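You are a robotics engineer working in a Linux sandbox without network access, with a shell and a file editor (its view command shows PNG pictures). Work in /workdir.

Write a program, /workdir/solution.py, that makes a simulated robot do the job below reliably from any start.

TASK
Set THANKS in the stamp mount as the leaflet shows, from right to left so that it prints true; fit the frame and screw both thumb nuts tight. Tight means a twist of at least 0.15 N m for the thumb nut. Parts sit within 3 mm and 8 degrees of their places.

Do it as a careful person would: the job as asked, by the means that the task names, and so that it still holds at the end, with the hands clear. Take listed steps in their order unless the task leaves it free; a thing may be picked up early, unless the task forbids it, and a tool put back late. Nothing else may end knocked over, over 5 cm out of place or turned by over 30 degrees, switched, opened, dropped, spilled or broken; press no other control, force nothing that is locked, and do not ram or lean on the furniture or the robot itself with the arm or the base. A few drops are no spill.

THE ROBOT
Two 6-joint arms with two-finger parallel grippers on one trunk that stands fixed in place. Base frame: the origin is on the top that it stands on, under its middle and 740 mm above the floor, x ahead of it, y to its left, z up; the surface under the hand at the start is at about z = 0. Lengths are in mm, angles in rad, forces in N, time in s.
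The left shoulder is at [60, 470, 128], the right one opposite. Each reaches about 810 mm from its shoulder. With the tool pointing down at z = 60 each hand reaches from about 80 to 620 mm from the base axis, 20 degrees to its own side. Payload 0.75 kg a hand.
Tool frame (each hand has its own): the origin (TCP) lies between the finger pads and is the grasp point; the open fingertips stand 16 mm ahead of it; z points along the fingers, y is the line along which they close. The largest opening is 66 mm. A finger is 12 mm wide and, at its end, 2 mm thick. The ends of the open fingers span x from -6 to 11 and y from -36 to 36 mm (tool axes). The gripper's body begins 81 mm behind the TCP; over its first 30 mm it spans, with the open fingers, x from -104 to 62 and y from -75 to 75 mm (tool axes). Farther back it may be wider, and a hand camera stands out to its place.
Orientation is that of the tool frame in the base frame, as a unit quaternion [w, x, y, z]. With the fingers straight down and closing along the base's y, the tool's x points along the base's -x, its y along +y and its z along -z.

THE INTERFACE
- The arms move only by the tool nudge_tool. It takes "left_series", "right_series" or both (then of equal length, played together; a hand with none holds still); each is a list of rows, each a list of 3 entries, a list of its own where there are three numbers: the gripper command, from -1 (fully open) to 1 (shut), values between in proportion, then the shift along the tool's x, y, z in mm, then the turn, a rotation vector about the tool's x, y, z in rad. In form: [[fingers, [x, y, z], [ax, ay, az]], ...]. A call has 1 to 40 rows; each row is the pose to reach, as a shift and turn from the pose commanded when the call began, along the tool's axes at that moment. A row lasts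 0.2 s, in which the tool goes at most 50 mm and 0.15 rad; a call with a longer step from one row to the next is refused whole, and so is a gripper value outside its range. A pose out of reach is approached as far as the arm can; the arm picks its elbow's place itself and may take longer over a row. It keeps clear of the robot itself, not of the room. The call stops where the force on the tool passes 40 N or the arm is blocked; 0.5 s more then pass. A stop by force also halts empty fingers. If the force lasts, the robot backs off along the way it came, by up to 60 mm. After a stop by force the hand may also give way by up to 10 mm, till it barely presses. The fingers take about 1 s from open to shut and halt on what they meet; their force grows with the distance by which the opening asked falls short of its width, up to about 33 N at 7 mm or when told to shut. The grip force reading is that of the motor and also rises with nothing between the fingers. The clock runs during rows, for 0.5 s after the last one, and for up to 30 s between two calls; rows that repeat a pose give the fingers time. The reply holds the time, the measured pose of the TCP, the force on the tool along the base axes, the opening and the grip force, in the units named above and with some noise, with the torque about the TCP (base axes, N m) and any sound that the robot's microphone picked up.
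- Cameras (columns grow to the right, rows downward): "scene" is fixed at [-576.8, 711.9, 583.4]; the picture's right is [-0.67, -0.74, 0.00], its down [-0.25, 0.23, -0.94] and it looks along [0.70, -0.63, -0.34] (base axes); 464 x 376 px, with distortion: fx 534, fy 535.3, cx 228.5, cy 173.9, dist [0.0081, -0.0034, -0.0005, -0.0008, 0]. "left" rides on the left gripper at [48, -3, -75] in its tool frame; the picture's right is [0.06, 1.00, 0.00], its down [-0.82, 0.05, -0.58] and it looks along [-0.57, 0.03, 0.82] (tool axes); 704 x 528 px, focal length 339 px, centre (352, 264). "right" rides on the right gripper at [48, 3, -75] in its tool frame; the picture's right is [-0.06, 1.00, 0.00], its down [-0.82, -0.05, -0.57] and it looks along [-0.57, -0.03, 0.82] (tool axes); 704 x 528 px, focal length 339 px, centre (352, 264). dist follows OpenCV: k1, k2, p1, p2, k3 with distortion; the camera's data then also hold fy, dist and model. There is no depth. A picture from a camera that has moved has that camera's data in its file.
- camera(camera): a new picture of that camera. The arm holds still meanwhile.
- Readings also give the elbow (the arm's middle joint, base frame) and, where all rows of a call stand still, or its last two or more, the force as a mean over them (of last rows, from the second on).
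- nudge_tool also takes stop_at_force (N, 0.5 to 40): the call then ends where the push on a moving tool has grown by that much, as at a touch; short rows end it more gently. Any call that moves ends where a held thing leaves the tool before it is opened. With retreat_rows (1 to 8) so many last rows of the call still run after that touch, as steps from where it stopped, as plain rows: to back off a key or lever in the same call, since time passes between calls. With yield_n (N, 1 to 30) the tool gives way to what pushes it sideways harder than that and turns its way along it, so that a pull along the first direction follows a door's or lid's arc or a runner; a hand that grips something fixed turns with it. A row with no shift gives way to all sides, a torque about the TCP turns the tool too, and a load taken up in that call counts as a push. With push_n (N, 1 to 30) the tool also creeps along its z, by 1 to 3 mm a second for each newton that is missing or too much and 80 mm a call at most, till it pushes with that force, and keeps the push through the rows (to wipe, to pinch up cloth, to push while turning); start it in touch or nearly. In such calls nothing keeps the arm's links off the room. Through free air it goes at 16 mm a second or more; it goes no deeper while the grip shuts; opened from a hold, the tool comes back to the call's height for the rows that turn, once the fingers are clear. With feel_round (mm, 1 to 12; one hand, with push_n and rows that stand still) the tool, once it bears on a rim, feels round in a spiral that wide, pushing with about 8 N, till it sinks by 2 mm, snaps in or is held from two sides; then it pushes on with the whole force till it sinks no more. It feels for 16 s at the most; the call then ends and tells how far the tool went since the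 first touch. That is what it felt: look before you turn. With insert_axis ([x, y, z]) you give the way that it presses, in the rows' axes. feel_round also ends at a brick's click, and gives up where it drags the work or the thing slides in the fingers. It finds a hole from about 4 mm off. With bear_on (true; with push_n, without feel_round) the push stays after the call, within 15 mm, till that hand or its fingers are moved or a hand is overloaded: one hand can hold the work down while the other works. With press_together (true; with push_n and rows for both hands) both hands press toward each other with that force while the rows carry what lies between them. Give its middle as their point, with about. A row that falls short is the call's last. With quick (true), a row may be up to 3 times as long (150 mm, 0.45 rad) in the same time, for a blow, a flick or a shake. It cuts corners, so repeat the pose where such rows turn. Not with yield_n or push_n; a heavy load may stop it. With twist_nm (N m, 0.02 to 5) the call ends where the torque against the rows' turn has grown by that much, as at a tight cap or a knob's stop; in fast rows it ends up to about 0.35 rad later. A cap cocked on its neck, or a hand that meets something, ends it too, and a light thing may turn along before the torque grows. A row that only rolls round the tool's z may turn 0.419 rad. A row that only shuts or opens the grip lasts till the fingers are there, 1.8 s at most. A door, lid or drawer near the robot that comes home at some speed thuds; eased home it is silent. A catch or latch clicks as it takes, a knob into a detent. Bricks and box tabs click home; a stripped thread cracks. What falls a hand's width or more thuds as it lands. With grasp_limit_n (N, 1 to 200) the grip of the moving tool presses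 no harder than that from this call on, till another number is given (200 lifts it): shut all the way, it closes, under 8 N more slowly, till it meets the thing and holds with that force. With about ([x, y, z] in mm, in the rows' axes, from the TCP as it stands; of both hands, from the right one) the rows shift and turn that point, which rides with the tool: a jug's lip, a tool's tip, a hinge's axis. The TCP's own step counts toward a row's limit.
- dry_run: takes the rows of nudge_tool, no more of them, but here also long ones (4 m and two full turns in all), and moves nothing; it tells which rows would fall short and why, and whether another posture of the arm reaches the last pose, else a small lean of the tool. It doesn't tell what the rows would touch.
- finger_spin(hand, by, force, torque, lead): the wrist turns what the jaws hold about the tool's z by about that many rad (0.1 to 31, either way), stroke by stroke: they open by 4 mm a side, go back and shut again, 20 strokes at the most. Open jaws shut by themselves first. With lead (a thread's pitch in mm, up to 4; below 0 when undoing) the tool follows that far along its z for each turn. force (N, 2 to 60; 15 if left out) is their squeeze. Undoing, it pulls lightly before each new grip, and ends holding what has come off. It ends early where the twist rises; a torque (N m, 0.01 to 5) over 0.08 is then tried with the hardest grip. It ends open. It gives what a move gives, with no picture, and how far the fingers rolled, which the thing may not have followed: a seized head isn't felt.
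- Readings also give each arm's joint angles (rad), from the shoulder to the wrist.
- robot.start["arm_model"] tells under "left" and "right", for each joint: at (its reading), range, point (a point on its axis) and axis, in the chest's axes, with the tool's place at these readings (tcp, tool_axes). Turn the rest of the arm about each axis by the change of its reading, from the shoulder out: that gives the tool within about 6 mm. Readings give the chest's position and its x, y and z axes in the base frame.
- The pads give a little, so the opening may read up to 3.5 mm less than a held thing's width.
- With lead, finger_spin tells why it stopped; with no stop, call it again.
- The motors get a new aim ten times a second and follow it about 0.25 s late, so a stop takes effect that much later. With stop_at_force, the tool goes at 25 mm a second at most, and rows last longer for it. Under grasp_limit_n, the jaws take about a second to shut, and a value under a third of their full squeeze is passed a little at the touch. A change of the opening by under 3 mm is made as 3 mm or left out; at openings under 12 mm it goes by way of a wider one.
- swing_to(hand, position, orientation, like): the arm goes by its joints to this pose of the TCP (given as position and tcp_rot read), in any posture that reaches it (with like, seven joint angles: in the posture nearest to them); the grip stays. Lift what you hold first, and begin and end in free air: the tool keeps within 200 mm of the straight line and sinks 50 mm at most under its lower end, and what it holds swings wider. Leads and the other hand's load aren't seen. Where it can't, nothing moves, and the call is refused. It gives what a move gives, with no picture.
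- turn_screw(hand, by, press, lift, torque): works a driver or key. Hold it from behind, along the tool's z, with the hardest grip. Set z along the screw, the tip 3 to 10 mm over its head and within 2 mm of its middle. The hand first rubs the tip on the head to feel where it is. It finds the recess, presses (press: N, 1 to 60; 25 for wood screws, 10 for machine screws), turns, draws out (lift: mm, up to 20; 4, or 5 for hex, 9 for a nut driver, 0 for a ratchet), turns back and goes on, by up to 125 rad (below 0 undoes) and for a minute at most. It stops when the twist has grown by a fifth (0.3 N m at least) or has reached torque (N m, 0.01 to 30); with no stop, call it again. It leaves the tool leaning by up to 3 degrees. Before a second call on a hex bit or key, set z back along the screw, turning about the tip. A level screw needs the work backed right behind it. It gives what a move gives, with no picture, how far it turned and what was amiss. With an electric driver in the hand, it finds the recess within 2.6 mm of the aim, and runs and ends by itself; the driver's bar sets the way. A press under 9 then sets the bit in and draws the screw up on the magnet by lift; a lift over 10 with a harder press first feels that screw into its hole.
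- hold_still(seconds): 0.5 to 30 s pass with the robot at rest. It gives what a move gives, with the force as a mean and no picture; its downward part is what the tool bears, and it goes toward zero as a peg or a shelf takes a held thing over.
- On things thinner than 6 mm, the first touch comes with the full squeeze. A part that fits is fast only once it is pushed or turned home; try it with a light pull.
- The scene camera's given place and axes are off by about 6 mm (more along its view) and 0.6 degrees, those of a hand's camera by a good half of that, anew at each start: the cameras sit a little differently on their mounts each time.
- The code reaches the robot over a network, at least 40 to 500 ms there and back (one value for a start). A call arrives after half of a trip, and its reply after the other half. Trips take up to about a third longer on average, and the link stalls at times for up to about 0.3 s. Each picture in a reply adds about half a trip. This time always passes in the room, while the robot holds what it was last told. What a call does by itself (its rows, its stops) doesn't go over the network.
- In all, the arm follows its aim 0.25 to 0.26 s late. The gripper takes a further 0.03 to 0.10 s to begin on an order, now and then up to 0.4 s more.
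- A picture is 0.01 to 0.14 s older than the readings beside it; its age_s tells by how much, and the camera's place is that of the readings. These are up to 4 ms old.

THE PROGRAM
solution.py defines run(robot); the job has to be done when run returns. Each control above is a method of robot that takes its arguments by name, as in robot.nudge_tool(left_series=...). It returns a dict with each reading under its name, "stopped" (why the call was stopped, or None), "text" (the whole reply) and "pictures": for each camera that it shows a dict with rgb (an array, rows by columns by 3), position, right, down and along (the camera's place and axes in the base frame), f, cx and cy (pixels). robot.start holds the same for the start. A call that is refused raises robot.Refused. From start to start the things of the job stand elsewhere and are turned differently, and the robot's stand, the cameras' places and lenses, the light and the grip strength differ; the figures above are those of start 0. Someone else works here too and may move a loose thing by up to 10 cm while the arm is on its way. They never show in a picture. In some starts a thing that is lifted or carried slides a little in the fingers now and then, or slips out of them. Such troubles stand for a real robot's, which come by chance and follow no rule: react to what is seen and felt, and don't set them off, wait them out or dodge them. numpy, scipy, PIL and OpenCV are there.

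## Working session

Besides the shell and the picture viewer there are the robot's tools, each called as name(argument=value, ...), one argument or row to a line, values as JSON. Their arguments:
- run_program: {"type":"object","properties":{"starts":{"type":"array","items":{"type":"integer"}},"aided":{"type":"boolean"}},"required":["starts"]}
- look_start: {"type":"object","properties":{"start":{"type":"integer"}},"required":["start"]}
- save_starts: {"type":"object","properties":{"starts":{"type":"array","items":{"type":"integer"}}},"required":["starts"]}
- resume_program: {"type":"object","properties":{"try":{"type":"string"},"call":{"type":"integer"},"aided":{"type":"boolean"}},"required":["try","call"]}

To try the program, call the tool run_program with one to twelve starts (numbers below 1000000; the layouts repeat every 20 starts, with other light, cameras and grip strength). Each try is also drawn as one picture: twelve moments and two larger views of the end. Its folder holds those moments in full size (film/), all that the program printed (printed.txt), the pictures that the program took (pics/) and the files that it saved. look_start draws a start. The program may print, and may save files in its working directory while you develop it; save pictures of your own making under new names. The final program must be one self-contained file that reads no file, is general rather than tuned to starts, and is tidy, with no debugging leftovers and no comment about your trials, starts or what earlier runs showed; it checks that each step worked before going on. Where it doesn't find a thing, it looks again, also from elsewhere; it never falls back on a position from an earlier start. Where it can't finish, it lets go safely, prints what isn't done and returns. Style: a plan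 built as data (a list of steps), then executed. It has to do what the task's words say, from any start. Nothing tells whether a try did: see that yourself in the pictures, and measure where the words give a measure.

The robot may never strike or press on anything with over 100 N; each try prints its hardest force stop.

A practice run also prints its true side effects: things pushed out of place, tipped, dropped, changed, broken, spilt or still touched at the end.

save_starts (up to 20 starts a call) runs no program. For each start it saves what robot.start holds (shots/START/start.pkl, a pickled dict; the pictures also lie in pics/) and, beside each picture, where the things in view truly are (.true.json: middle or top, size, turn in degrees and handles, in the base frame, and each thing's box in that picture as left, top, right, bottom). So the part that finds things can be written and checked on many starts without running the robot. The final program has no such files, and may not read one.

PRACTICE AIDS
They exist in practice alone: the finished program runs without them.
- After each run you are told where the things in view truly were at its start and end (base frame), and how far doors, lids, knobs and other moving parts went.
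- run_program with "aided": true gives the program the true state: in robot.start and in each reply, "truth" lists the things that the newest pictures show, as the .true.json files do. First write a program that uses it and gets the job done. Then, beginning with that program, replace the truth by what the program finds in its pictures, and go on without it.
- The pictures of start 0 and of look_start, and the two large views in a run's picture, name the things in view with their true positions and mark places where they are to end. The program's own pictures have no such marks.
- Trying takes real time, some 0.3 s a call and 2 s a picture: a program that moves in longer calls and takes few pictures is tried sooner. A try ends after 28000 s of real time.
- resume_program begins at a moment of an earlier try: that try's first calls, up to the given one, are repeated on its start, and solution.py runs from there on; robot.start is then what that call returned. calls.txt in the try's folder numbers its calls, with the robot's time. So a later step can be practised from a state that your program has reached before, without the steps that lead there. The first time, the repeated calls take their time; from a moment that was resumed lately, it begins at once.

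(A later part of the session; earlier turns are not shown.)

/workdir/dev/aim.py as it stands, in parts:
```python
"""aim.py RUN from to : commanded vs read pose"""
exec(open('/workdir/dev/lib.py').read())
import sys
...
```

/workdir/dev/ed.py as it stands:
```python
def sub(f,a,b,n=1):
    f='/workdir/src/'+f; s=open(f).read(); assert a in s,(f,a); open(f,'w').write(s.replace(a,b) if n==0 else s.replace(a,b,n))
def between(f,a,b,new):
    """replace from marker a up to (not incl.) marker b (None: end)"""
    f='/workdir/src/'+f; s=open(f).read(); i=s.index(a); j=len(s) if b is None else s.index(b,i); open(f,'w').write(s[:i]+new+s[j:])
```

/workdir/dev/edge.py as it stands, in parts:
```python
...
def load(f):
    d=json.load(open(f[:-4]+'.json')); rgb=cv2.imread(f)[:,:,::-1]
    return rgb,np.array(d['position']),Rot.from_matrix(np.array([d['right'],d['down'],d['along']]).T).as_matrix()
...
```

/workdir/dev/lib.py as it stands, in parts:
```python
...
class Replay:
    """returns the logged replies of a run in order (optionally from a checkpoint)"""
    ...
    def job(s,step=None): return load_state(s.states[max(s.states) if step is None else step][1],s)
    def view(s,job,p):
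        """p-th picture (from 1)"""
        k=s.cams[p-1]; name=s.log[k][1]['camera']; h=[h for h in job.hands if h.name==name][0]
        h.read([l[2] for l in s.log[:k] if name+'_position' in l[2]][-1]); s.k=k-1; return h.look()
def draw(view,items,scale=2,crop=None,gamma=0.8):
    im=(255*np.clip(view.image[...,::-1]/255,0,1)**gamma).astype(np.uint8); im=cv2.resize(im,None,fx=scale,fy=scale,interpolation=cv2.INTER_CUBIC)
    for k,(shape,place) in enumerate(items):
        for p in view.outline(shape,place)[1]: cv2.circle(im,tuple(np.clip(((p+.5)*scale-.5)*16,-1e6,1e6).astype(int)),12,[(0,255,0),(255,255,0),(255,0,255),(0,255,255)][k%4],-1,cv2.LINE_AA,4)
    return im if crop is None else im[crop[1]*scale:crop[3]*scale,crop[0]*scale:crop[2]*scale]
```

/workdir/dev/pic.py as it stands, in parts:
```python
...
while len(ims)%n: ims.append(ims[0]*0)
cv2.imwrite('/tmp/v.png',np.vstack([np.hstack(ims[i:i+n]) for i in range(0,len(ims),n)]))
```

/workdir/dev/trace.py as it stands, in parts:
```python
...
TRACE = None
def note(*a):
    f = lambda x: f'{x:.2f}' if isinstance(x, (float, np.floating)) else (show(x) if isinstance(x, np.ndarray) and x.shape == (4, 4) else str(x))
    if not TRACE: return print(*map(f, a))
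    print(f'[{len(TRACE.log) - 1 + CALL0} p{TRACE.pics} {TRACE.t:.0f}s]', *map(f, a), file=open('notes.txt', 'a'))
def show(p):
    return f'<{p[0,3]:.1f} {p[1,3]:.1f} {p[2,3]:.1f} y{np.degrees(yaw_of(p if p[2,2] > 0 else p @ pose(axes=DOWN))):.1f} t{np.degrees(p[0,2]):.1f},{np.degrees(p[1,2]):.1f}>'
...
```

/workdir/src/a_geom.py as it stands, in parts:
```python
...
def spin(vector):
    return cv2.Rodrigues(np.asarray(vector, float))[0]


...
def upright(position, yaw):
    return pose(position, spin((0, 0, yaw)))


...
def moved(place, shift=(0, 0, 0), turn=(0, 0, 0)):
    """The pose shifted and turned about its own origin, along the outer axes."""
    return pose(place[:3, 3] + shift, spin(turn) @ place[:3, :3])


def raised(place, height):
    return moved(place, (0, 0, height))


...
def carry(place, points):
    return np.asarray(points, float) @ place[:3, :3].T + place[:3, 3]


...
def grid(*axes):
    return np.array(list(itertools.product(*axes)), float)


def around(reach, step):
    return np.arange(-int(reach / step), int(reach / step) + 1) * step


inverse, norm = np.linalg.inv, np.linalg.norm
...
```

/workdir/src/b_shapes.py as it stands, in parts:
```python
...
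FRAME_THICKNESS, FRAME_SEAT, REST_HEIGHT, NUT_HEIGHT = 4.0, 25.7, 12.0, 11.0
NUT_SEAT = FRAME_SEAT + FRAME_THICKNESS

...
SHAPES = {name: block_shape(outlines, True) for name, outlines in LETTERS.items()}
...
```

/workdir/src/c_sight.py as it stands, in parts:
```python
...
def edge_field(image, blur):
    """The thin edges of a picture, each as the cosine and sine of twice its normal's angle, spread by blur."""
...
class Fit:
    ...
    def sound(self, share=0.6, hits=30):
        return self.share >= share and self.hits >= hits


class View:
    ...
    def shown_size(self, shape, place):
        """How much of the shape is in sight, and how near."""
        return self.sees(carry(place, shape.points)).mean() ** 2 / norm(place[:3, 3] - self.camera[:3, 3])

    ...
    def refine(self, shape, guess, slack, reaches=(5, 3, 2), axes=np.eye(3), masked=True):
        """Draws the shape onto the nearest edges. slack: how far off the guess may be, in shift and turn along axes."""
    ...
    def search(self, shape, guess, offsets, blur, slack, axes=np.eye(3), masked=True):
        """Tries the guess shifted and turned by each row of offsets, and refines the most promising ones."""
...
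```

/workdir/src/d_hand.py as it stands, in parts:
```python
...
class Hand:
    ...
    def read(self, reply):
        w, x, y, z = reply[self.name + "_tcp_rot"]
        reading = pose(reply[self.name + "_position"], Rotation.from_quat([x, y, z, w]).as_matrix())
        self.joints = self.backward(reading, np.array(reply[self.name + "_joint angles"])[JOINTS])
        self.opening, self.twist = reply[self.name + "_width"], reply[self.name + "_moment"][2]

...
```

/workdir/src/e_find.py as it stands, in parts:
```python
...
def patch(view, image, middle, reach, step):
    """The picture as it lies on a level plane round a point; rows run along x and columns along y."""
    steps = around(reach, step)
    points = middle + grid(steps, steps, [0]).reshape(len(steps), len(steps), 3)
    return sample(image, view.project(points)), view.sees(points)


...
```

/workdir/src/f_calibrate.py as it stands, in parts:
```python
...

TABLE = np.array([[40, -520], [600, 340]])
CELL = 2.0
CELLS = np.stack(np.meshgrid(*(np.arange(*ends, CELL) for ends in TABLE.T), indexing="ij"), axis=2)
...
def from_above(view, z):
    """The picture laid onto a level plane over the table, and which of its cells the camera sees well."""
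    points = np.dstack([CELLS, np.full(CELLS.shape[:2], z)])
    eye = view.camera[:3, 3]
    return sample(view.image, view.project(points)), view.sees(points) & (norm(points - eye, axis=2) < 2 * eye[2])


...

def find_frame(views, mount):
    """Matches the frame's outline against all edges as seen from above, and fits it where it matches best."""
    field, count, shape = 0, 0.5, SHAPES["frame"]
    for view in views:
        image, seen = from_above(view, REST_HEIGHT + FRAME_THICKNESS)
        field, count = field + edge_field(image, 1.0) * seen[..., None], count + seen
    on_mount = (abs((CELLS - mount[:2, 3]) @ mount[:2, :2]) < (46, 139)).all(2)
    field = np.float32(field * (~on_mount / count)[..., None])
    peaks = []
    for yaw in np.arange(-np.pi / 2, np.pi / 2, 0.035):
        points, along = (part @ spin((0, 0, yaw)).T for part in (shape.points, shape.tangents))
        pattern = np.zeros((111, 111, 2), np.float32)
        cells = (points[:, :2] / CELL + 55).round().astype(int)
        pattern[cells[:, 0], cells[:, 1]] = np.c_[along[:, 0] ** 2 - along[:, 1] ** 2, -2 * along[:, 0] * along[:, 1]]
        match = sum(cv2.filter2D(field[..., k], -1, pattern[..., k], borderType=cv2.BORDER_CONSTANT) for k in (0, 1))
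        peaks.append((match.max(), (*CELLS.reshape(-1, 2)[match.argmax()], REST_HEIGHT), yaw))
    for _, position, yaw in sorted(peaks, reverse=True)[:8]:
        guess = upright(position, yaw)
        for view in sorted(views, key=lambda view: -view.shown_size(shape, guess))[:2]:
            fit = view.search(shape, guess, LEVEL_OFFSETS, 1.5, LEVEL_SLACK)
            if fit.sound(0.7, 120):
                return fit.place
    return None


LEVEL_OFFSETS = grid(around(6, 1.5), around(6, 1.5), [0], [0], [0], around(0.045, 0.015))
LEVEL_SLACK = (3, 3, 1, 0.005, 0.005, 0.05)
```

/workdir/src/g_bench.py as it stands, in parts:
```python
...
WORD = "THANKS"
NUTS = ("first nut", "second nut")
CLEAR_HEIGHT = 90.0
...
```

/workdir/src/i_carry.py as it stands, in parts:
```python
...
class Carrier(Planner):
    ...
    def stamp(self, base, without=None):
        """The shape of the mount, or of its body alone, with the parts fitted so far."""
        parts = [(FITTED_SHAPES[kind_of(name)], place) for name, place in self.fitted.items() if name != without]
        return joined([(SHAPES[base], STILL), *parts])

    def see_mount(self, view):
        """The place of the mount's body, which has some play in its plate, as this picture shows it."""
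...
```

```bash
cd /workdir; cat runs/018_start*/notes.txt | grep REPLY | sed 's/^\[[^]]*\]//; s/row [0-9]*/row N/g' | cut -c1-110 | sort | uniq -c | sort -rn | head; python3 - <<'EOF'
exec(open('/workdir/dev/lib.py').read())
rows=[]
for run in ('18/3','18/4','18/8','18/6'):
    R=Replay(run); job=R.job(7)
    import re
    ps=[int(re.search(r' p(\d+)',l)[1]) for l in open(R.d+'/notes.txt') if 'STEP 7' in l]
    v=R.view(job,ps[0]); m=job.see_mount(v)
    im,_=patch(v,v.image,carry(m,(0,0,46.1)),62,0.1)
    im=im[620-130:620+130,::-1][::-1]
    rows.append((255*np.clip(im[...,::-1]/np.percentile(im,99),0,1)**0.8).astype(np.uint8))
    print(run,[(t['name'][7],t['yaw']) for t in R.log[-1][2]['truth'] if t['name'][:6]=='letter'])
cv2.imwrite('/tmp/v.png',np.vstack(rows))
EOF
```

```text
     36  REPLY nudge_tool stopped in row N (right hand): the torque grew by the amount asked; the commanded pose is no
      3  REPLY nudge_tool stopped in row N (right hand): the held thing left the tool; the commanded pose is now the m
mount (-1.5 -1.6 -0.2 | -0.0 -0.1 0.2) 529 0.90
18/3 [('t', -90.0), ('h', 90.0), ('a', -90.0), ('n', -90.0), ('k', -90.0), ('s', -90.0), ('u', -87.0), ('o', -94.0)]
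mount (-1.0 -0.9 0.6 | 0.0 -0.1 -0.1) 218 0.88
18/4 [('t', -90.0), ('h', -90.0), ('a', -90.0), ('n', 90.0), ('k', -90.0), ('s', -90.0), ('u', -87.0), ('o', -94.0)]
mount (-2.5 1.1 0.6 | -0.1 0.3 0.1) 447 0.77
18/8 [('t', -90.0), ('h', 90.0), ('a', -90.0), ('n', -90.0), ('k', -90.0), ('s', -90.0), ('u', -87.0), ('o', -94.0)]
mount (-0.9 -1.6 -0.9 | 0.1 -0.3 0.2) 503 0.86
18/6 [('t', -90.0), ('h', -90.0), ('a', -90.0), ('n', -90.0), ('k', -90.0), ('s', -90.0), ('u', -87.0), ('o', -94.0)]
```

View /tmp/v.png

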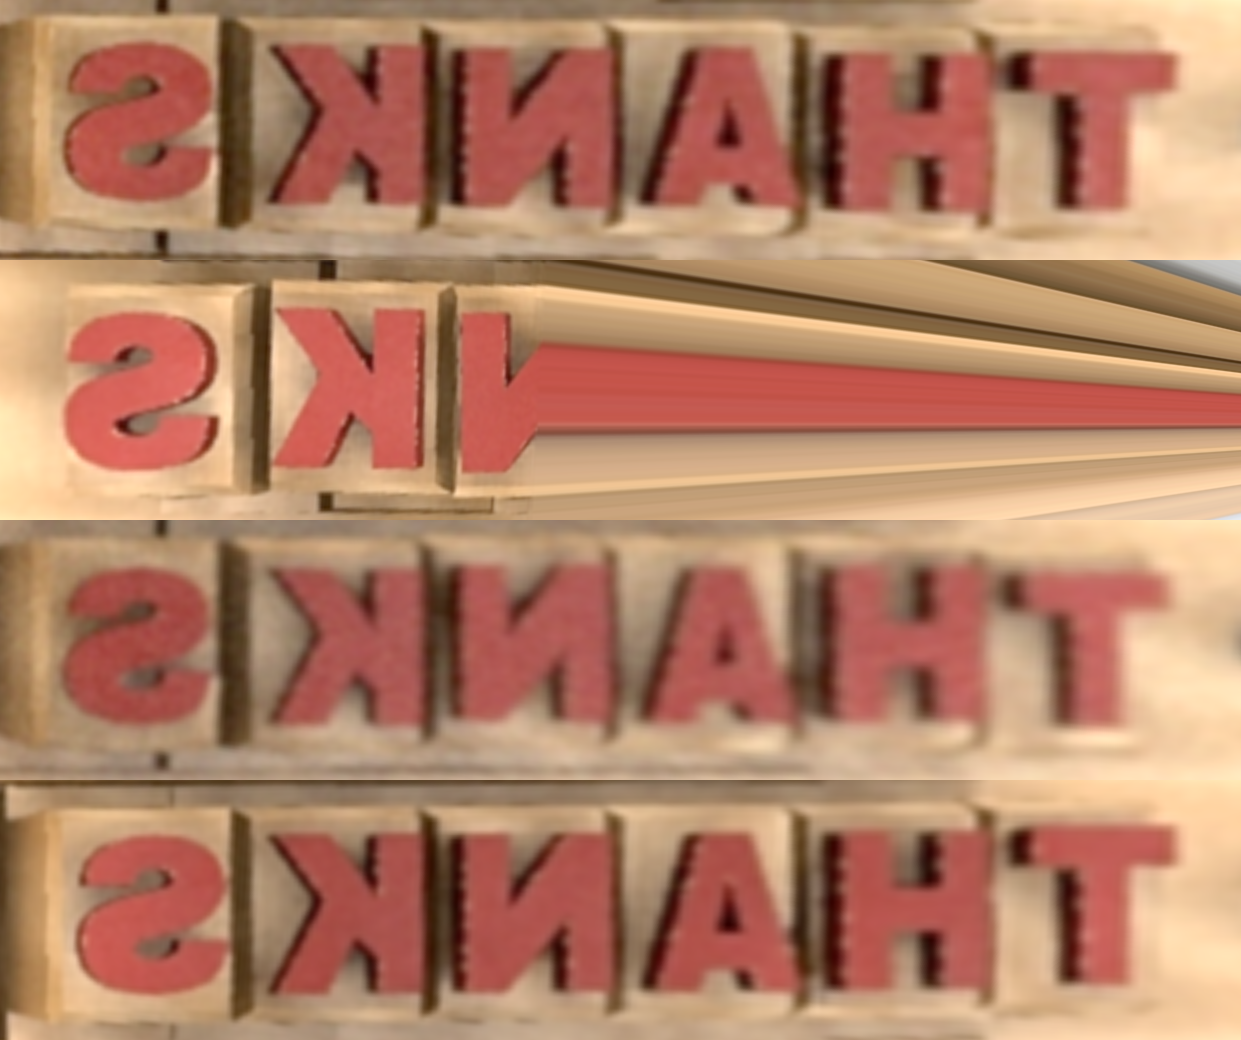

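```bash
cd /workdir; python3 - <<'EOF'
import re,glob,collections,numpy as np
F=collections.defaultdict(list)
for d in sorted(glob.glob('runs/018_start*')):
    t=open(d+'/notes.txt').read(); out=[]
    for part in t.split('==== STEP')[2:]:
        name=part.split('\n')[0].split('fit ')[1]
        last=part.split('relay <')[-1]
        out.append(f"{name[:2]}:{'R' if 'relay <' in part else ''}{len(re.findall('] held ',last))-1-('relay <' in part)}/{part.count('approach')}")
        for m in re.finditer(r'fitted (\S+)(?: nut)? <(\S+) (\S+) (\S+) y(\S+) t\S+> (\d+) (\S+)',part):
            F[m[1] if m[1] in 'THANKS' or m[1]=='frame' else 'nut'].append([float(m[k]) for k in range(2,8)])
    print(d[9:],' '.join(out))
for k,v in F.items():
    v=np.array(v); ok=(v[:,4]>=25)&(v[:,5]>=0.6); bad=(v[:,4]>0)&~ok; w=v[ok]; w[:,1]=abs(w[:,1]) if k=='nut' else w[:,1]; w[:,3]=(w[:,3]+45)%90-45
    print(k,len(v),'sound',ok.sum(),'unsound',bad.sum(),np.round(v[bad][:,4:],2).tolist()[:5],'min',w.min(0),'max',w.max(0))
EOF
```

```text
start10 T:1/1 H:1/1 A:1/1 N:1/1 K:1/1 S:-1/2
start11 T:1/2 H:1/1 A:1/1 N:1/1 K:1/1 S:1/1 fr:0/1
start13 T:R1/2 H:R1/2 A:1/1 N:1/1 K:3/1 S:2/1 fr:2/1 fi:3/1
start14 T:R1/2 H:1/1 A:1/1 N:1/1 K:1/1 S:1/1 fr:2/1 fi:1/1 se:1/1
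start2 T:R1/4 H:1/1 A:1/1 N:1/1 K:1/1 S:1/1 fr:0/1
start3 T:R1/2 H:1/1 A:1/1 N:1/1 K:1/1 S:1/1 fr:2/1 fi:6/1 se:2/1
start4 T:1/1 H:1/1 A:1/1 N:1/1 K:1/1 S:5/1 fr:2/1 fi:1/1 se:R1/2
start5 T:1/1 H:1/1 A:R1/2 N:1/1 K:1/1 S:1/1 fr:2/1 fi:1/1 se:1/1
start6 T:1/1 H:1/1 A:1/1 N:1/1 K:1/1 S:1/1 fr:2/1 fi:1/1 se:1/1
start7 T:R1/2 H:1/1 A:1/1 N:2/1 K:1/1 S:1/1 fr:4/1 fi:1/1
start8 T:1/1 H:1/1 A:1/1 N:R2/2 K:1/1 S:1/1 fr:2/1 fi:1/1 se:2/1
start9 T:1/1 H:1/1 A:1/1 N:1/1 K:1/1 S:2/1 fr:0/1
T 103 sound 82 unsound 2 [[22.0, 1.0], [8.0, 0.4]] min [ -0.7  -49.6   17.1   -0.6   32.     0.73] max [  0.4 -47.5  17.8   0.8  44.    1. ]
H 91 sound 67 unsound 10 [[15.0, 1.0], [31.0, 0.52], [33.0, 0.55], [33.0, 0.55], [13.0, 1.0]] min [ -0.3 -34.1  17.3  -0.4  28.    0.6] max [  0.6 -28.4  17.9   0.7  60.    1. ]
A 79 sound 62 unsound 3 [[23.0, 0.48], [20.0, 0.42], [10.0, 0.21]] min [ -0.4  -11.3   17.3   -0.4   31.     0.65] max [ 0.4 -8.9 17.8  0.7 48.   1. ]
N 67 sound 52 unsound 3 [[24.0, 0.4], [19.0, 0.63], [33.0, 0.55]] min [-0.4   6.5  17.4  -0.3  39.    0.65] max [ 0.6 10.1 18.1  0.8 60.   1. ]
K 55 sound 42 unsound 1 [[24.0, 0.41]] min [-0.3 26.9 17.3 -0.9 35.   0.6] max [ 0.5 29.3 17.9  0.4 58.   1. ]
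S 43 sound 36 unsound 1 [[27.0, 0.53]] min [-0.5  45.7  17.6  -1.6  33.    0.78] max [ 0.6  48.5  18.3   0.   49.    0.96]
frame 32 sound 32 unsound 0 [] min [-1.   -1.2  25.1  -0.2  48.    0.95] max [  0.8   0.6  26.5   0.5 191.    1. ]
nut 36 sound 29 unsound 1 [[40.0, 0.59]] min [ -0.5   91.5   29.6  -30.    42.     0.62] max [ 0.1  92.4  30.8  30.   75.    0.91]
```

```bash
cd /workdir; f(){ sed -n "/STEP $2/,/STEP\|stroke\|slid/p" runs/018_start$1/notes.txt | grep "held\|mount\|lower" | sed "s/'[0-9]*,[-0-9]*,6[^']*'//; s/^\[[^]]*\]//; s/first nut//" | cut -c1-150; }; f 3 8 | tail -n +3; echo; f 4 6 | tail -n +3
```

```text
 held  (-0.1 -0.0 0.2 | -0.0 0.1 0.0) 69 0.96 <337.5 17.6 44.7 y89.6 t-0.1,0.2> [, '337,21,51/116/0'] 24.90
 mount (0.1 0.3 -0.0 | 0.0 -0.1 0.1) 115 0.83
   lower (0.4 -1.7 9.6 | -0.1 -0.0 -0.1) [9.6, 17.3, 1.7] [, '338,22,51/116/0']
 held  (-0.0 -0.0 0.1 | -0.0 0.1 0.0) 71 0.99 <335.4 19.6 45.0 y89.7 t-0.0,-0.2> [, '335,24,51/116/0'] 24.90
 mount (-0.1 0.0 -0.2 | 0.0 -0.1 0.1) 113 0.83
   lower (1.5 1.2 9.0 | 0.1 -0.1 0.1) [10.8, 18.5, -0.2] [, '335,23,50/116/0']
   lower (1.4 1.3 7.7 | 0.1 -0.1 0.1) [11.4, 18.3, 1.0] [, '335,23,49/116/0']
   lower (0.8 1.4 5.2 | 0.1 0.0 0.2) [11.2, 18.8, 0.2] [, '334,23,46/116/0']
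   lower (1.3 1.1 5.4 | 0.1 -0.2 0.1) [7.7, 12.4, 0.4] [, '335,23,46/116/0']
 held  (0.1 -0.0 -0.2 | -0.0 -0.0 -0.0) 70 0.97 <337.4 18.0 45.9 y89.6 t-0.2,-0.1> [, '337,22,52/116/0'] 24.90
 mount (0.0 0.1 -0.2 | 0.0 -0.0 0.1) 123 0.88
   lower (-0.6 -2.3 8.4 | -0.3 -0.0 0.0) [6.3, 11.7, -1.7] [, '338,21,50/116/0']
   lower (-0.6 -2.4 8.7 | -0.3 -0.0 0.0) [5.7, 10.9, -0.2] [, '338,21,50/116/0']
 held  (-0.0 0.0 0.0 | -0.0 -0.0 -0.0) 70 0.97 <337.9 18.5 46.0 y89.6 t-0.2,-0.5> [, '338,22,52/116/1'] 24.90
 mount (-0.2 -0.1 -0.3 | -0.0 -0.0 0.1) 112 0.81
   lower (1.0 0.4 9.8 | 0.0 -0.2 0.1) [5.7, 8.9, 1.1] [, '335,22,51/116/0']
   lower (0.5 0.8 8.0 | -0.1 -0.2 0.1) [5.7, 8.4, 2.5] [, '335,22,49/116/0']
   lower (1.0 0.6 6.7 | -0.2 -0.2 0.1) [5.9, 8.7, 2.9] [, '335,23,48/116/0']
   lower (1.2 0.6 6.5 | -0.1 -0.3 0.1) [4.2, 6.3, 1.6] [, '335,23,48/116/1']
 held  (-0.1 -0.0 0.1 | 0.0 0.1 0.0) 71 0.99 <338.3 18.0 46.6 y89.5 t-0.3,-0.3> [, '338,22,53/116/1'] 24.90
 mount (-0.1 -0.3 -0.2 | -0.0 -0.0 0.1) 114 0.83
   lower (-0.6 -2.8 12.0 | -0.1 -0.0 -0.3) [10.0, 16.7, 1.1] [, '338,21,53/116/0']
 held  (0.1 0.0 -0.1 | -0.0 -0.0 -0.0) 71 0.99 <336.0 17.5 44.8 y89.7 t0.1,-0.1> [, '336,21,51/116/0'] 24.90
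 mount (-0.2 0.0 0.0 | -0.0 -0.1 0.1) 119 0.86
   lower (0.2 0.5 7.0 | 0.2 -0.2 0.2) [2.0, 3.4, 3.2] [, '335,22,48/116/0']
   lower (0.1 0.5 4.1 | 0.2 -0.0 0.2) [0.7, 1.9, 4.2] [, '335,22,45/116/0']
   lower (-0.1 1.3 -0.1 | 0.1 0.0 0.2) [2.6, 4.9, 6.5] [, '335,22,41/116/0']

 held S (0.3 0.2 0.3 | 0.4 -0.0 -0.3) 80 0.75 <330.5 -20.3 29.8 y-90.5 t-0.5,-0.1> ['333,-20,44/-90/0'] 20.80
 mount (-1.1 2.4 0.6 | 0.3 -0.1 -0.0) 146 0.71
   lower (-0.5 0.2 5.1 | 0.2 -0.1 -0.1) [0.1, 2.2, 3.5] ['334,-20,40/-90/0']
   lower (-1.1 0.8 4.2 | 0.3 0.3 -0.1) [3.1, 3.9, 11.8] ['334,-20,40/-90/1']
   lower (-1.6 1.0 4.2 | 0.3 0.5 -0.2) [1.9, 3.4, 11.9] ['334,-19,40/-90/1']
 held S (0.0 0.1 -0.0 | 0.3 -0.1 -0.3) 82 0.77 <332.0 -20.5 30.7 y-90.5 t-0.7,-0.2> ['335,-21,45/-89/0'] 20.80
 mount (-0.9 2.7 0.6 | 0.3 -0.1 -0.0) 141 0.68
   lower (0.3 1.2 6.6 | 0.3 -0.3 -0.1) [-7.1, -8.2, -1.4] ['335,-21,42/-89/0']
   lower (-0.7 0.9 4.7 | 0.1 0.1 -0.1) [0.7, 1.7, 7.1] ['335,-20,40/-89/1']
   lower (-1.2 1.3 4.6 | 0.3 0.2 -0.2) [1.3, 1.3, 9.3] ['335,-19,40/-89/1']
 held S (-0.3 -0.1 -0.2 | -0.3 0.2 0.2) 83 0.78 <331.8 -19.8 30.6 y-90.1 t0.2,-0.3> ['335,-20,45/-89/1'] 20.80
 mount (-0.9 3.0 0.6 | 0.3 -0.2 -0.1) 140 0.68
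   lower (0.0 0.5 7.2 | -0.1 0.1 0.2) [6.3, 8.0, -1.8] ['334,-20,43/-89/0']
   lower (-0.4 0.8 4.6 | 0.1 -0.0 0.1) [2.0, 0.6, 6.5] ['335,-20,40/-89/0']
   lower (-1.1 1.1 4.4 | 0.2 0.2 0.1) [3.1, 2.8, 12.0] ['335,-19,40/-89/1']
 held S (0.2 -0.0 0.1 | -0.0 -0.2 0.0) 83 0.78 <332.0 -19.8 30.1 y-90.0 t-0.1,0.1> ['335,-20,44/-89/0'] 20.80
 mount (-0.7 2.7 0.5 | 0.2 -0.1 -0.1) 140 0.68
   lower (0.0 0.7 5.0 | -0.1 -0.1 0.4) [0.0, 1.6, 3.7] ['334,-20,40/-89/0']
   lower (-0.6 1.2 4.5 | -0.1 0.2 0.1) [2.6, 3.1, 11.6] ['335,-20,40/-89/1']
 held S (-0.0 0.0 -0.0 | 0.1 0.0 -0.0) 83 0.78 <331.2 -19.8 30.4 y-90.2 t-0.3,-0.1> ['334,-20,44/-89/0'] 20.80
 mount (-0.9 -0.1 0.6 | -0.2 -0.2 -0.1) 126 0.64
   lower (-0.8 -0.8 5.5 | 0.1 0.1 0.2) [8.1, 10.9, -2.5] ['333,-22,41/-89/0']
   lower (-0.6 -0.2 1.1 | 0.3 -0.1 0.1) [3.2, 1.4, 4.0] ['334,-23,36/-89/0']
   lower (-0.3 0.1 -1.2 | 0.4 -0.1 -0.0) [2.2, 2.0, 3.8] ['334,-23,34/-90/0']
```

```bash
cd /workdir; grep -n "STEP 6" -A8 runs/018_start4/notes.txt | cut -c1-120; grep "fitted K\|fitted N" runs/018_start4/notes.txt | head -5 | cut -c1-120; python3 - <<'EOF'
exec(open('/workdir/dev/lib.py').read())
R=Replay('18/4'); job=R.job(6); v=R.view(job,37)
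held=upright((332.0,-20.5,30.7),np.radians(-90.5)); v.covers=[(SHAPES['S'],held)]
m=job.see_mount(v); sh=job.stamp('body')
f=v.refine(sh,moved(m,(0,-2.8,0)),(1,1,.7,.003,.003,.015),(3,2,2)); print(show(m),show(f.place),f.hits,f.share)
cv2.imwrite('/tmp/v.png',np.hstack([draw(v,[(sh,p)],2,(170,0,530,500)) for p in (m,f.place)]))
EOF
```

```text
99:[140 p33 264s] ==== STEP 6 fit S
100-[140 p33 264s] approach S right 1.13 <463.6 9.1 28.3 y45.0 t10.4,10.4> direct
101-[143 p34 270s] spot S <463.3 9.4 -0.3 y-140.1 t0.1,0.2> 153 0.96 0.98 ['466,10,14/-140/0']
102-[146 p34 276s] take S (0.1 0.6 0.4 | -0.1 -0.1 -0.1) 20.80 31.80
103-[150 p35 282s] held S (-1.4 -0.5 2.2 | 0.0 0.3 -0.1) 93 0.88 <330.5 -17.7 54.7 y-90.3 t0.0,-0.1> ['334,-18,69/-90/0'
104-[150 p35 282s] mount (-1.3 2.7 0.3 | -0.0 -0.1 -0.0) 143 0.78
105-[153 p36 288s] held S (0.3 0.2 0.3 | 0.4 -0.0 -0.3) 80 0.75 <330.5 -20.3 29.8 y-90.5 t-0.5,-0.1> ['333,-20,44/-90/0'
106-[153 p36 288s] mount (-1.1 2.4 0.6 | 0.3 -0.1 -0.0) 146 0.71
107-[154 p36 290s]   lower (-0.5 0.2 5.1 | 0.2 -0.1 -0.1) [0.1, 2.2, 3.5] ['334,-20,40/-90/0']
[120 p29 229s]    fitted N <0.0 8.6 17.7 y-90.0 t0.0,0.0> 24 0.40 ['334,-61,32/90/0']
[140 p33 264s]    fitted N <-0.4 8.7 17.6 y-89.8 t-0.0,-0.0> 51 0.85 ['334,-62,32/90/0']
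[140 p33 264s]    fitted K <0.0 27.6 17.7 y-90.0 t0.0,0.0> 24 0.41 ['334,-41,32/-90/0']
[180 p41 328s]    fitted N <-0.4 8.7 17.6 y-89.8 t-0.0,-0.0> 19 0.63 ['334,-63,32/90/0']
[180 p41 328s]    fitted K <-0.0 27.6 17.6 y-90.5 t0.0,0.0> 57 0.98 ['334,-44,32/-90/0']
mount (-0.9 2.7 0.6 | 0.3 -0.1 -0.0) 141 0.68
<331.3 -67.3 0.6 y-0.3 t-0.1,-0.3> <331.3 -70.3 0.5 y-0.3 t-0.2,0.1> 115 0.5927835051546392
```

View /tmp/v.png

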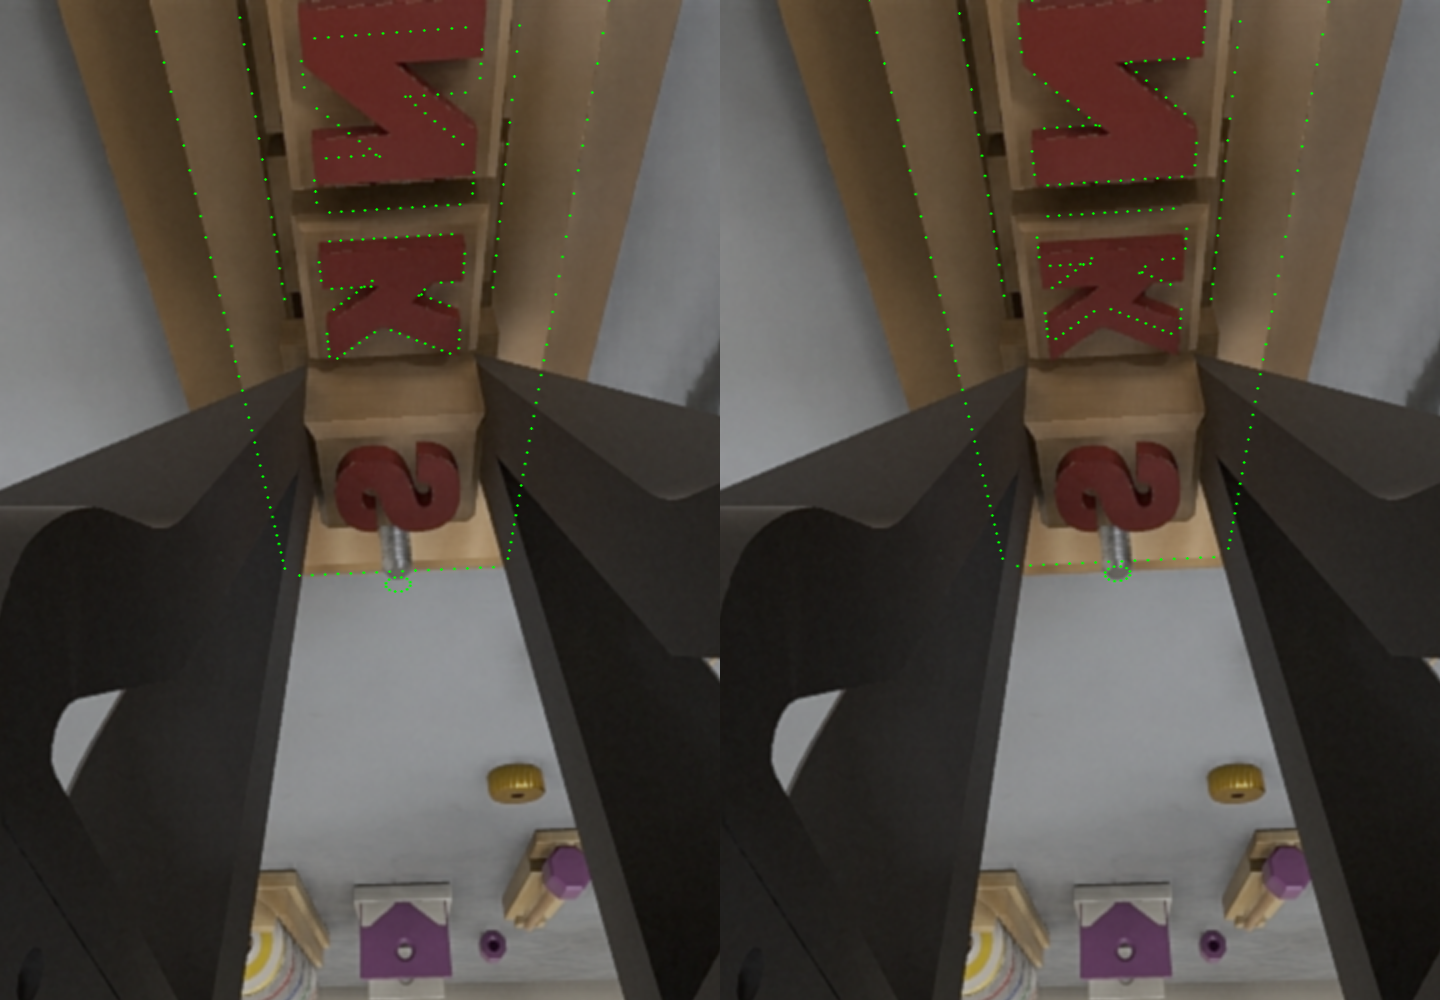

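```bash
cd /workdir; cat > /tmp/e.py <<'EOF'
exec(open('/workdir/dev/ed.py').read())
sub('f_calibrate.py','TABLE = np.array([[40, -520], [600, 340]])','TABLE = np.array([[20, -520], [720, 340]])')
sub('f_calibrate.py','''LEVEL_OFFSETS = ''','''def find_leaflet(views, mount):
    """The middle of the leaflet's foot: where, behind the mount, a strip of its length is white from everywhere."""
    layers = [from_above(view, 0) for view in views]
    darkest = np.min([np.where(seen, image.min(2), np.inf) for image, seen in layers], axis=0)
    white = np.where(np.isfinite(darkest), np.clip((darkest - 140) / 20, -1, 1), 0).astype(np.float32)
    behind = CELLS[..., 0] > mount[0, 3] + 80
    peaks = []
    for yaw in around(0.2, 0.02):
        steps = grid(around(70, CELL), around(270, CELL)) @ spin((0, 0, yaw))[:2, :2]
        depth, beyond = steps[:, 0], abs(steps[:, 1]) - LEAFLET_HALF
        pattern = (abs(depth) < 14) * np.where(beyond < 0, np.sign(depth), -1.0 * (depth > 0) * (beyond < 50))
        pattern = np.float32(pattern / abs(pattern).sum()).reshape(len(around(70, CELL)), -1)
        match = cv2.filter2D(white, -1, pattern, borderType=cv2.BORDER_CONSTANT) * behind
        peaks.append((match.max(), (*CELLS.reshape(-1, 2)[match.argmax()], 0), yaw))
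    merit, position, yaw = max(peaks)
    note('leaflet', merit, upright(position, yaw), [t['centre'] + [t['yaw']] for t in TRACE.truth or [] if t['name'] == 'leaflet'] if TRACE else '')  #dev
    return upright(position, yaw) if merit > 0.3 else None


LEVEL_OFFSETS = ''')
sub('b_shapes.py','NUT_SEAT = FRAME_SEAT','LEAFLET_HALF, LEAFLET_LEAN, LEAFLET_DEPTH = 210.0, 0.5, 195.0\nNUT_SEAT = FRAME_SEAT')
EOF
python3 /tmp/e.py; cat > dev/t_leaf.py <<'EOF'
exec(open('/workdir/dev/lib.py').read())
ims=[]
for s in (2,3,4,5,6,7,8,9,10,11,13,14):
    R=Replay(f'18/{s}'); job=R.job(1); vs=[R.view(job,p) for p in range(1,14)]
    tr={(tuple(t['centre']),t['yaw']) for l in R.log for t in l[2].get('truth') or [] if t['name']=='leaflet' and t['centre'][1]<300}
    print(s,tr,end=' '); p=find_leaflet(vs,job.places['mount'])
    layers = [from_above(view, 0) for view in vs]
    d = np.min([np.where(seen, image.min(2), np.inf) for image, seen in layers], axis=0); d[np.isinf(d)]=0
    im=cv2.cvtColor(d.clip(0,255).astype(np.uint8),cv2.COLOR_GRAY2BGR)
    if p is not None:
        for y in (-210,210): c=(carry(p,(0,y,0))[:2]-TABLE[0])/CELL; cv2.circle(im,(int(c[1]),int(c[0])),4,(0,0,255),1)
    ims.append(im[::-1,::-1][:220])
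cv2.imwrite('/tmp/v.png',np.vstack([np.hstack(ims[i:i+3]) for i in range(0,12,3)]))
EOF
python3 dev/t_leaf.py
```

```text
2 {((584.0, 17.0, 133.0), -91.0)} leaflet 0.41 <622.0 -2.0 0.0 y-9.2 t0.0,0.0> 
3 {((602.0, -64.0, 133.0), -96.0)} leaflet 0.45 <628.0 -58.0 0.0 y-11.5 t0.0,0.0> 
4 {((614.0, -79.0, 133.0), -89.0)} leaflet 0.59 <520.0 -84.0 0.0 y0.0 t0.0,0.0> 
5 {((535.0, -140.0, 133.0), -89.0)} leaflet 0.63 <552.0 -146.0 0.0 y-2.3 t0.0,0.0> 
6 {((613.0, -81.0, 133.0), -90.0)} leaflet 0.49 <646.0 -84.0 0.0 y-5.7 t0.0,0.0> 
7 {((621.0, -46.0, 133.0), -92.0), ((627.0, -46.0, 133.0), -90.0), ((628.0, -45.0, 133.0), -90.0), ((620.0, -46.0, 133.0), -92.0)} leaflet 0.52 <658.0 -56.0 0.0 y-8.0 t0.0,0.0> 
8 {((554.0, -70.0, 133.0), -87.0)} leaflet 0.52 <576.0 -112.0 0.0 y0.0 t0.0,0.0> 
9 {((616.0, -32.0, 133.0), -94.0)} leaflet 0.43 <632.0 -112.0 0.0 y-10.3 t0.0,0.0> 
10 {((571.0, -201.0, 133.0), -89.0)} leaflet 0.61 <602.0 -184.0 0.0 y-4.6 t0.0,0.0> 
11 {((624.0, -92.0, 133.0), -93.0)} leaflet 0.43 <670.0 -88.0 0.0 y-8.0 t0.0,0.0> 
13 {((580.0, -72.0, 133.0), -90.0)} leaflet 0.48 <606.0 -40.0 0.0 y-5.7 t0.0,0.0> 
14 {((601.0, -120.0, 133.0), -87.0)} leaflet 0.56 <630.0 -104.0 0.0 y-2.3 t0.0,0.0> 
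```

View /tmp/v.png

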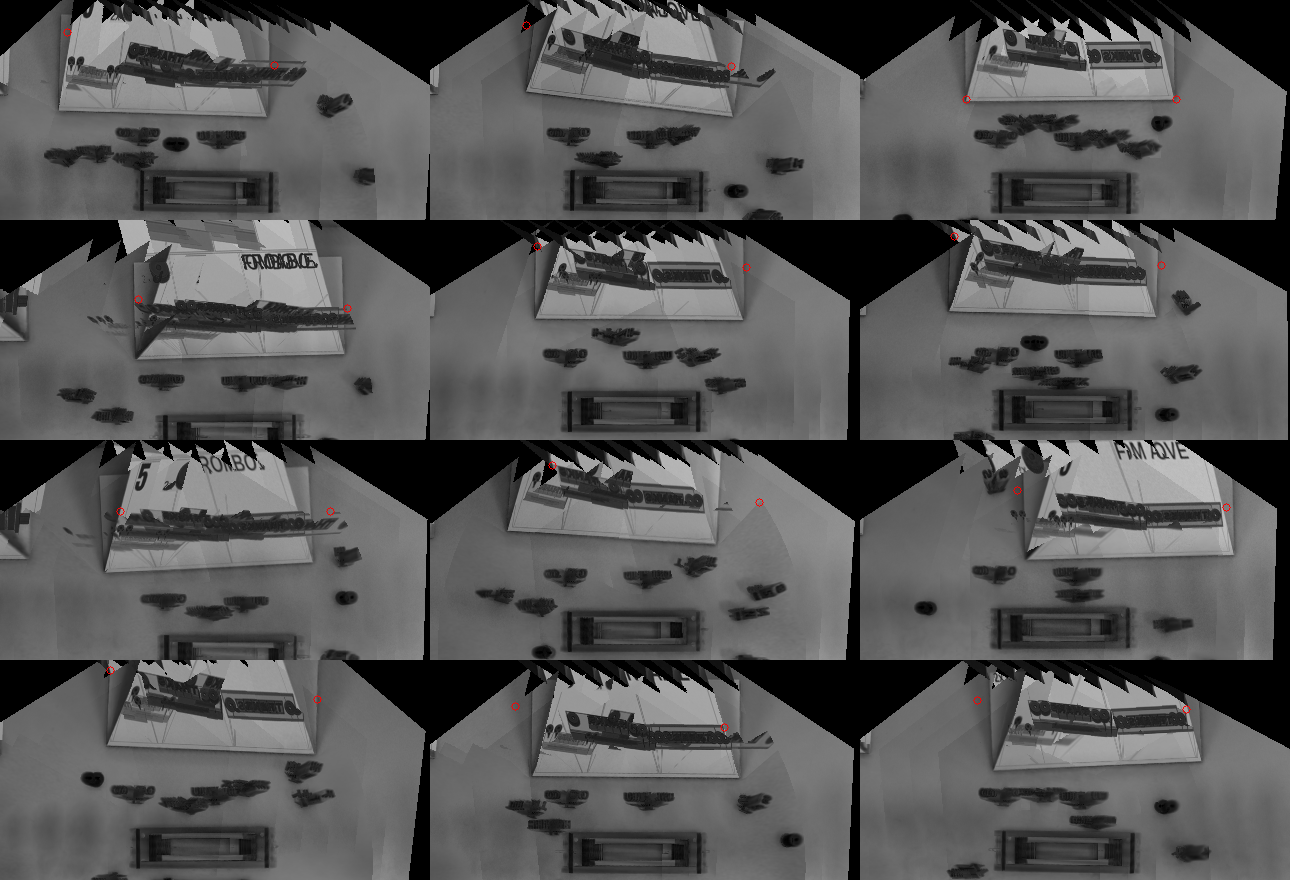

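```bash
cd /workdir; cat > /tmp/e.py <<'EOF'
exec(open('/workdir/dev/ed.py').read())
between('f_calibrate.py','def find_frame(','LEVEL_OFFSETS = ','''def edges_from_above(views, z):
    """The mean of the pictures' edges, laid onto a level plane."""
    field, count = 0, 0.5
    for view in views:
        image, seen = from_above(view, z)
        field, count = field + edge_field(image, 1.0) * seen[..., None], count + seen
    return np.float32(field / count[..., None])


def best_matches(field, points, tangents, weights, yaws, bonus=0):
    """For each yaw, how well a level outline matches the field's edges at best, and where; the best first."""
    half, peaks = int(norm(points, axis=1).max() / CELL) + 1, []
    for yaw in yaws:
        cells, (x, y, _) = (points @ spin((0, 0, yaw)).T / CELL + half).round().astype(int), spin((0, 0, yaw)) @ tangents.T
        pattern = np.zeros((2 * half + 1, 2 * half + 1, 2), np.float32)
        pattern[cells[:, 0], cells[:, 1]] = np.transpose([x * x - y * y, -2 * x * y] * weights / abs(weights).sum())
        match = bonus + sum(cv2.filter2D(field[..., k], -1, pattern[..., k], borderType=cv2.BORDER_CONSTANT) for k in (0, 1))
        peaks.append((match.max(), upright((*CELLS.reshape(-1, 2)[match.argmax()], 0), yaw)))
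    return sorted(peaks, key=lambda peak: -peak[0])


def find_frame(views, mount):
    """Matches the frame's outline against all edges as seen from above, and fits it where it matches best."""
    shape = SHAPES["frame"]
    on_mount = (abs((CELLS - mount[:2, 3]) @ mount[:2, :2]) < (46, 139)).all(2)
    field = edges_from_above(views, REST_HEIGHT + FRAME_THICKNESS) * ~on_mount[..., None]
    yaws = around(np.pi / 2, 0.035)
    for _, place in best_matches(field, shape.points, shape.tangents, np.ones(len(shape.points)), yaws)[:8]:
        guess = raised(place, REST_HEIGHT)
        for view in sorted(views, key=lambda view: -view.shown_size(shape, guess))[:2]:
            fit = view.search(shape, guess, LEVEL_OFFSETS, 1.5, LEVEL_SLACK)
            if fit.sound(0.7, 120):
                return fit.place
    return None


def find_leaflet(views, mount):
    """The middle of the leaflet's foot: the nearest edge of that length behind the mount."""
    points = grid([0], around(LEAFLET_HALF + 60, CELL), [0])
    weights = np.where(abs(points[:, 1]) < LEAFLET_HALF, 1.0, -1.0)
    behind = CELLS[..., 0] - mount[0, 3]
    bonus = np.where(behind > 80, -0.004 * behind, -9)
    peaks = best_matches(edges_from_above(views, 0), points, points * 0 + (0, 1, 0), weights, around(0.2, 0.006), bonus)
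    note('leaflet', peaks[0][0], peaks[0][1], [t['centre'] + [t['yaw']] for t in TRACE.truth or [] if t['name'] == 'leaflet'] if TRACE else '')  #dev
    return peaks[0][1]


''')
EOF
python3 /tmp/e.py; python3 dev/t_leaf.py; python3 - <<'EOF'
import pickle
log,_=pickle.load(open('/workdir/runs/018_start7/log.pkl','rb')); last=None
for k,(m,kw,rep) in enumerate(log):
    for t in rep.get('truth') or []:
        if t['name']=='leaflet' and t['centre'][1]<300 and t['centre']!=last: last=t['centre']; print(k,m,last,t['yaw'],rep.get('right_position'),rep.get('right_tcp_rot'))
EOF
grep "approach" runs/018_start7/notes.txt | cut -c1-110
```

```text
2 {((584.0, 17.0, 133.0), -91.0)} leaflet 0.06 <492.0 16.0 0.0 y-1.7 t0.0,0.0> 
3 {((602.0, -64.0, 133.0), -96.0)} leaflet -0.05 <510.0 -64.0 0.0 y-6.9 t0.0,0.0> 
4 {((614.0, -79.0, 133.0), -89.0)} leaflet -0.10 <518.0 -80.0 0.0 y0.3 t0.0,0.0> 
5 {((535.0, -140.0, 133.0), -89.0)} leaflet -0.01 <446.0 -150.0 0.0 y1.4 t0.0,0.0> 
6 {((613.0, -81.0, 133.0), -90.0)} leaflet -0.10 <528.0 -90.0 0.0 y-0.3 t0.0,0.0> 
7 {((621.0, -46.0, 133.0), -92.0), ((627.0, -46.0, 133.0), -90.0), ((628.0, -45.0, 133.0), -90.0), ((620.0, -46.0, 133.0), -92.0)} leaflet -0.12 <538.0 -50.0 0.0 y-1.4 t0.0,0.0> 
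8 {((554.0, -70.0, 133.0), -87.0)} leaflet -0.02 <464.0 -86.0 0.0 y3.1 t0.0,0.0> 
9 {((616.0, -32.0, 133.0), -94.0)} leaflet -0.12 <532.0 -26.0 0.0 y-3.8 t0.0,0.0> 
10 {((571.0, -201.0, 133.0), -89.0)} leaflet 0.11 <484.0 -192.0 0.0 y1.4 t0.0,0.0> 
11 {((624.0, -92.0, 133.0), -93.0)} leaflet -0.12 <548.0 -84.0 0.0 y-2.4 t0.0,0.0> 
13 {((580.0, -72.0, 133.0), -90.0)} leaflet 0.02 <484.0 -70.0 0.0 y0.0 t0.0,0.0> 
14 {((601.0, -120.0, 133.0), -87.0)} leaflet -0.06 <508.0 -142.0 0.0 y2.4 t0.0,0.0> 
0 start [620.0, -46.0, 133.0] -92.0 [312.3, -167.7, 260.3] [-0.003, -0.001, 1.0, -0.004]
114 nudge_tool [621.0, -46.0, 133.0] -92.0 [538.0, -304.8, 53.4] [-0.011, 0.888, -0.459, -0.011]
115 nudge_tool [627.0, -46.0, 133.0] -90.0 [538.7, -305.4, 33.1] [-0.014, 0.888, -0.459, -0.01]
117 nudge_tool [628.0, -45.0, 133.0] -90.0 [536.6, -306.5, 27.6] [-0.01, 0.888, -0.459, -0.012]
[32 p13 40s] approach T left 1.20 <423.2 105.6 28.0 y-105.0 t0.0,0.0> relay
[45 p15 72s] approach T right 0.00 <170.8 55.5 28.0 y0.0 t0.1,-0.0> direct
[66 p19 105s] approach H right 0.00 <409.4 -289.9 28.0 y40.0 t0.0,0.0> direct
[87 p23 136s] approach A left 1.04 <286.6 103.5 28.3 y170.0 t-14.5,2.6> direct
[108 p27 173s] approach N right 0.13 <542.5 -307.0 28.0 y130.0 t0.0,0.0> direct
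[138 p32 221s] approach K right 0.19 <384.8 -68.2 28.0 y180.0 t0.0,0.0> direct
[159 p36 257s] approach S right 0.00 <411.3 -14.6 28.0 y5.0 t0.0,0.0> direct
[180 p40 289s] approach frame right 0.00 <204.3 -53.5 27.8 y68.3 t0.0,0.1> direct
[210 p47 332s] approach first nut right 0.00 <332.2 -270.7 20.4 y-0.0 t0.0,-0.0> direct
```

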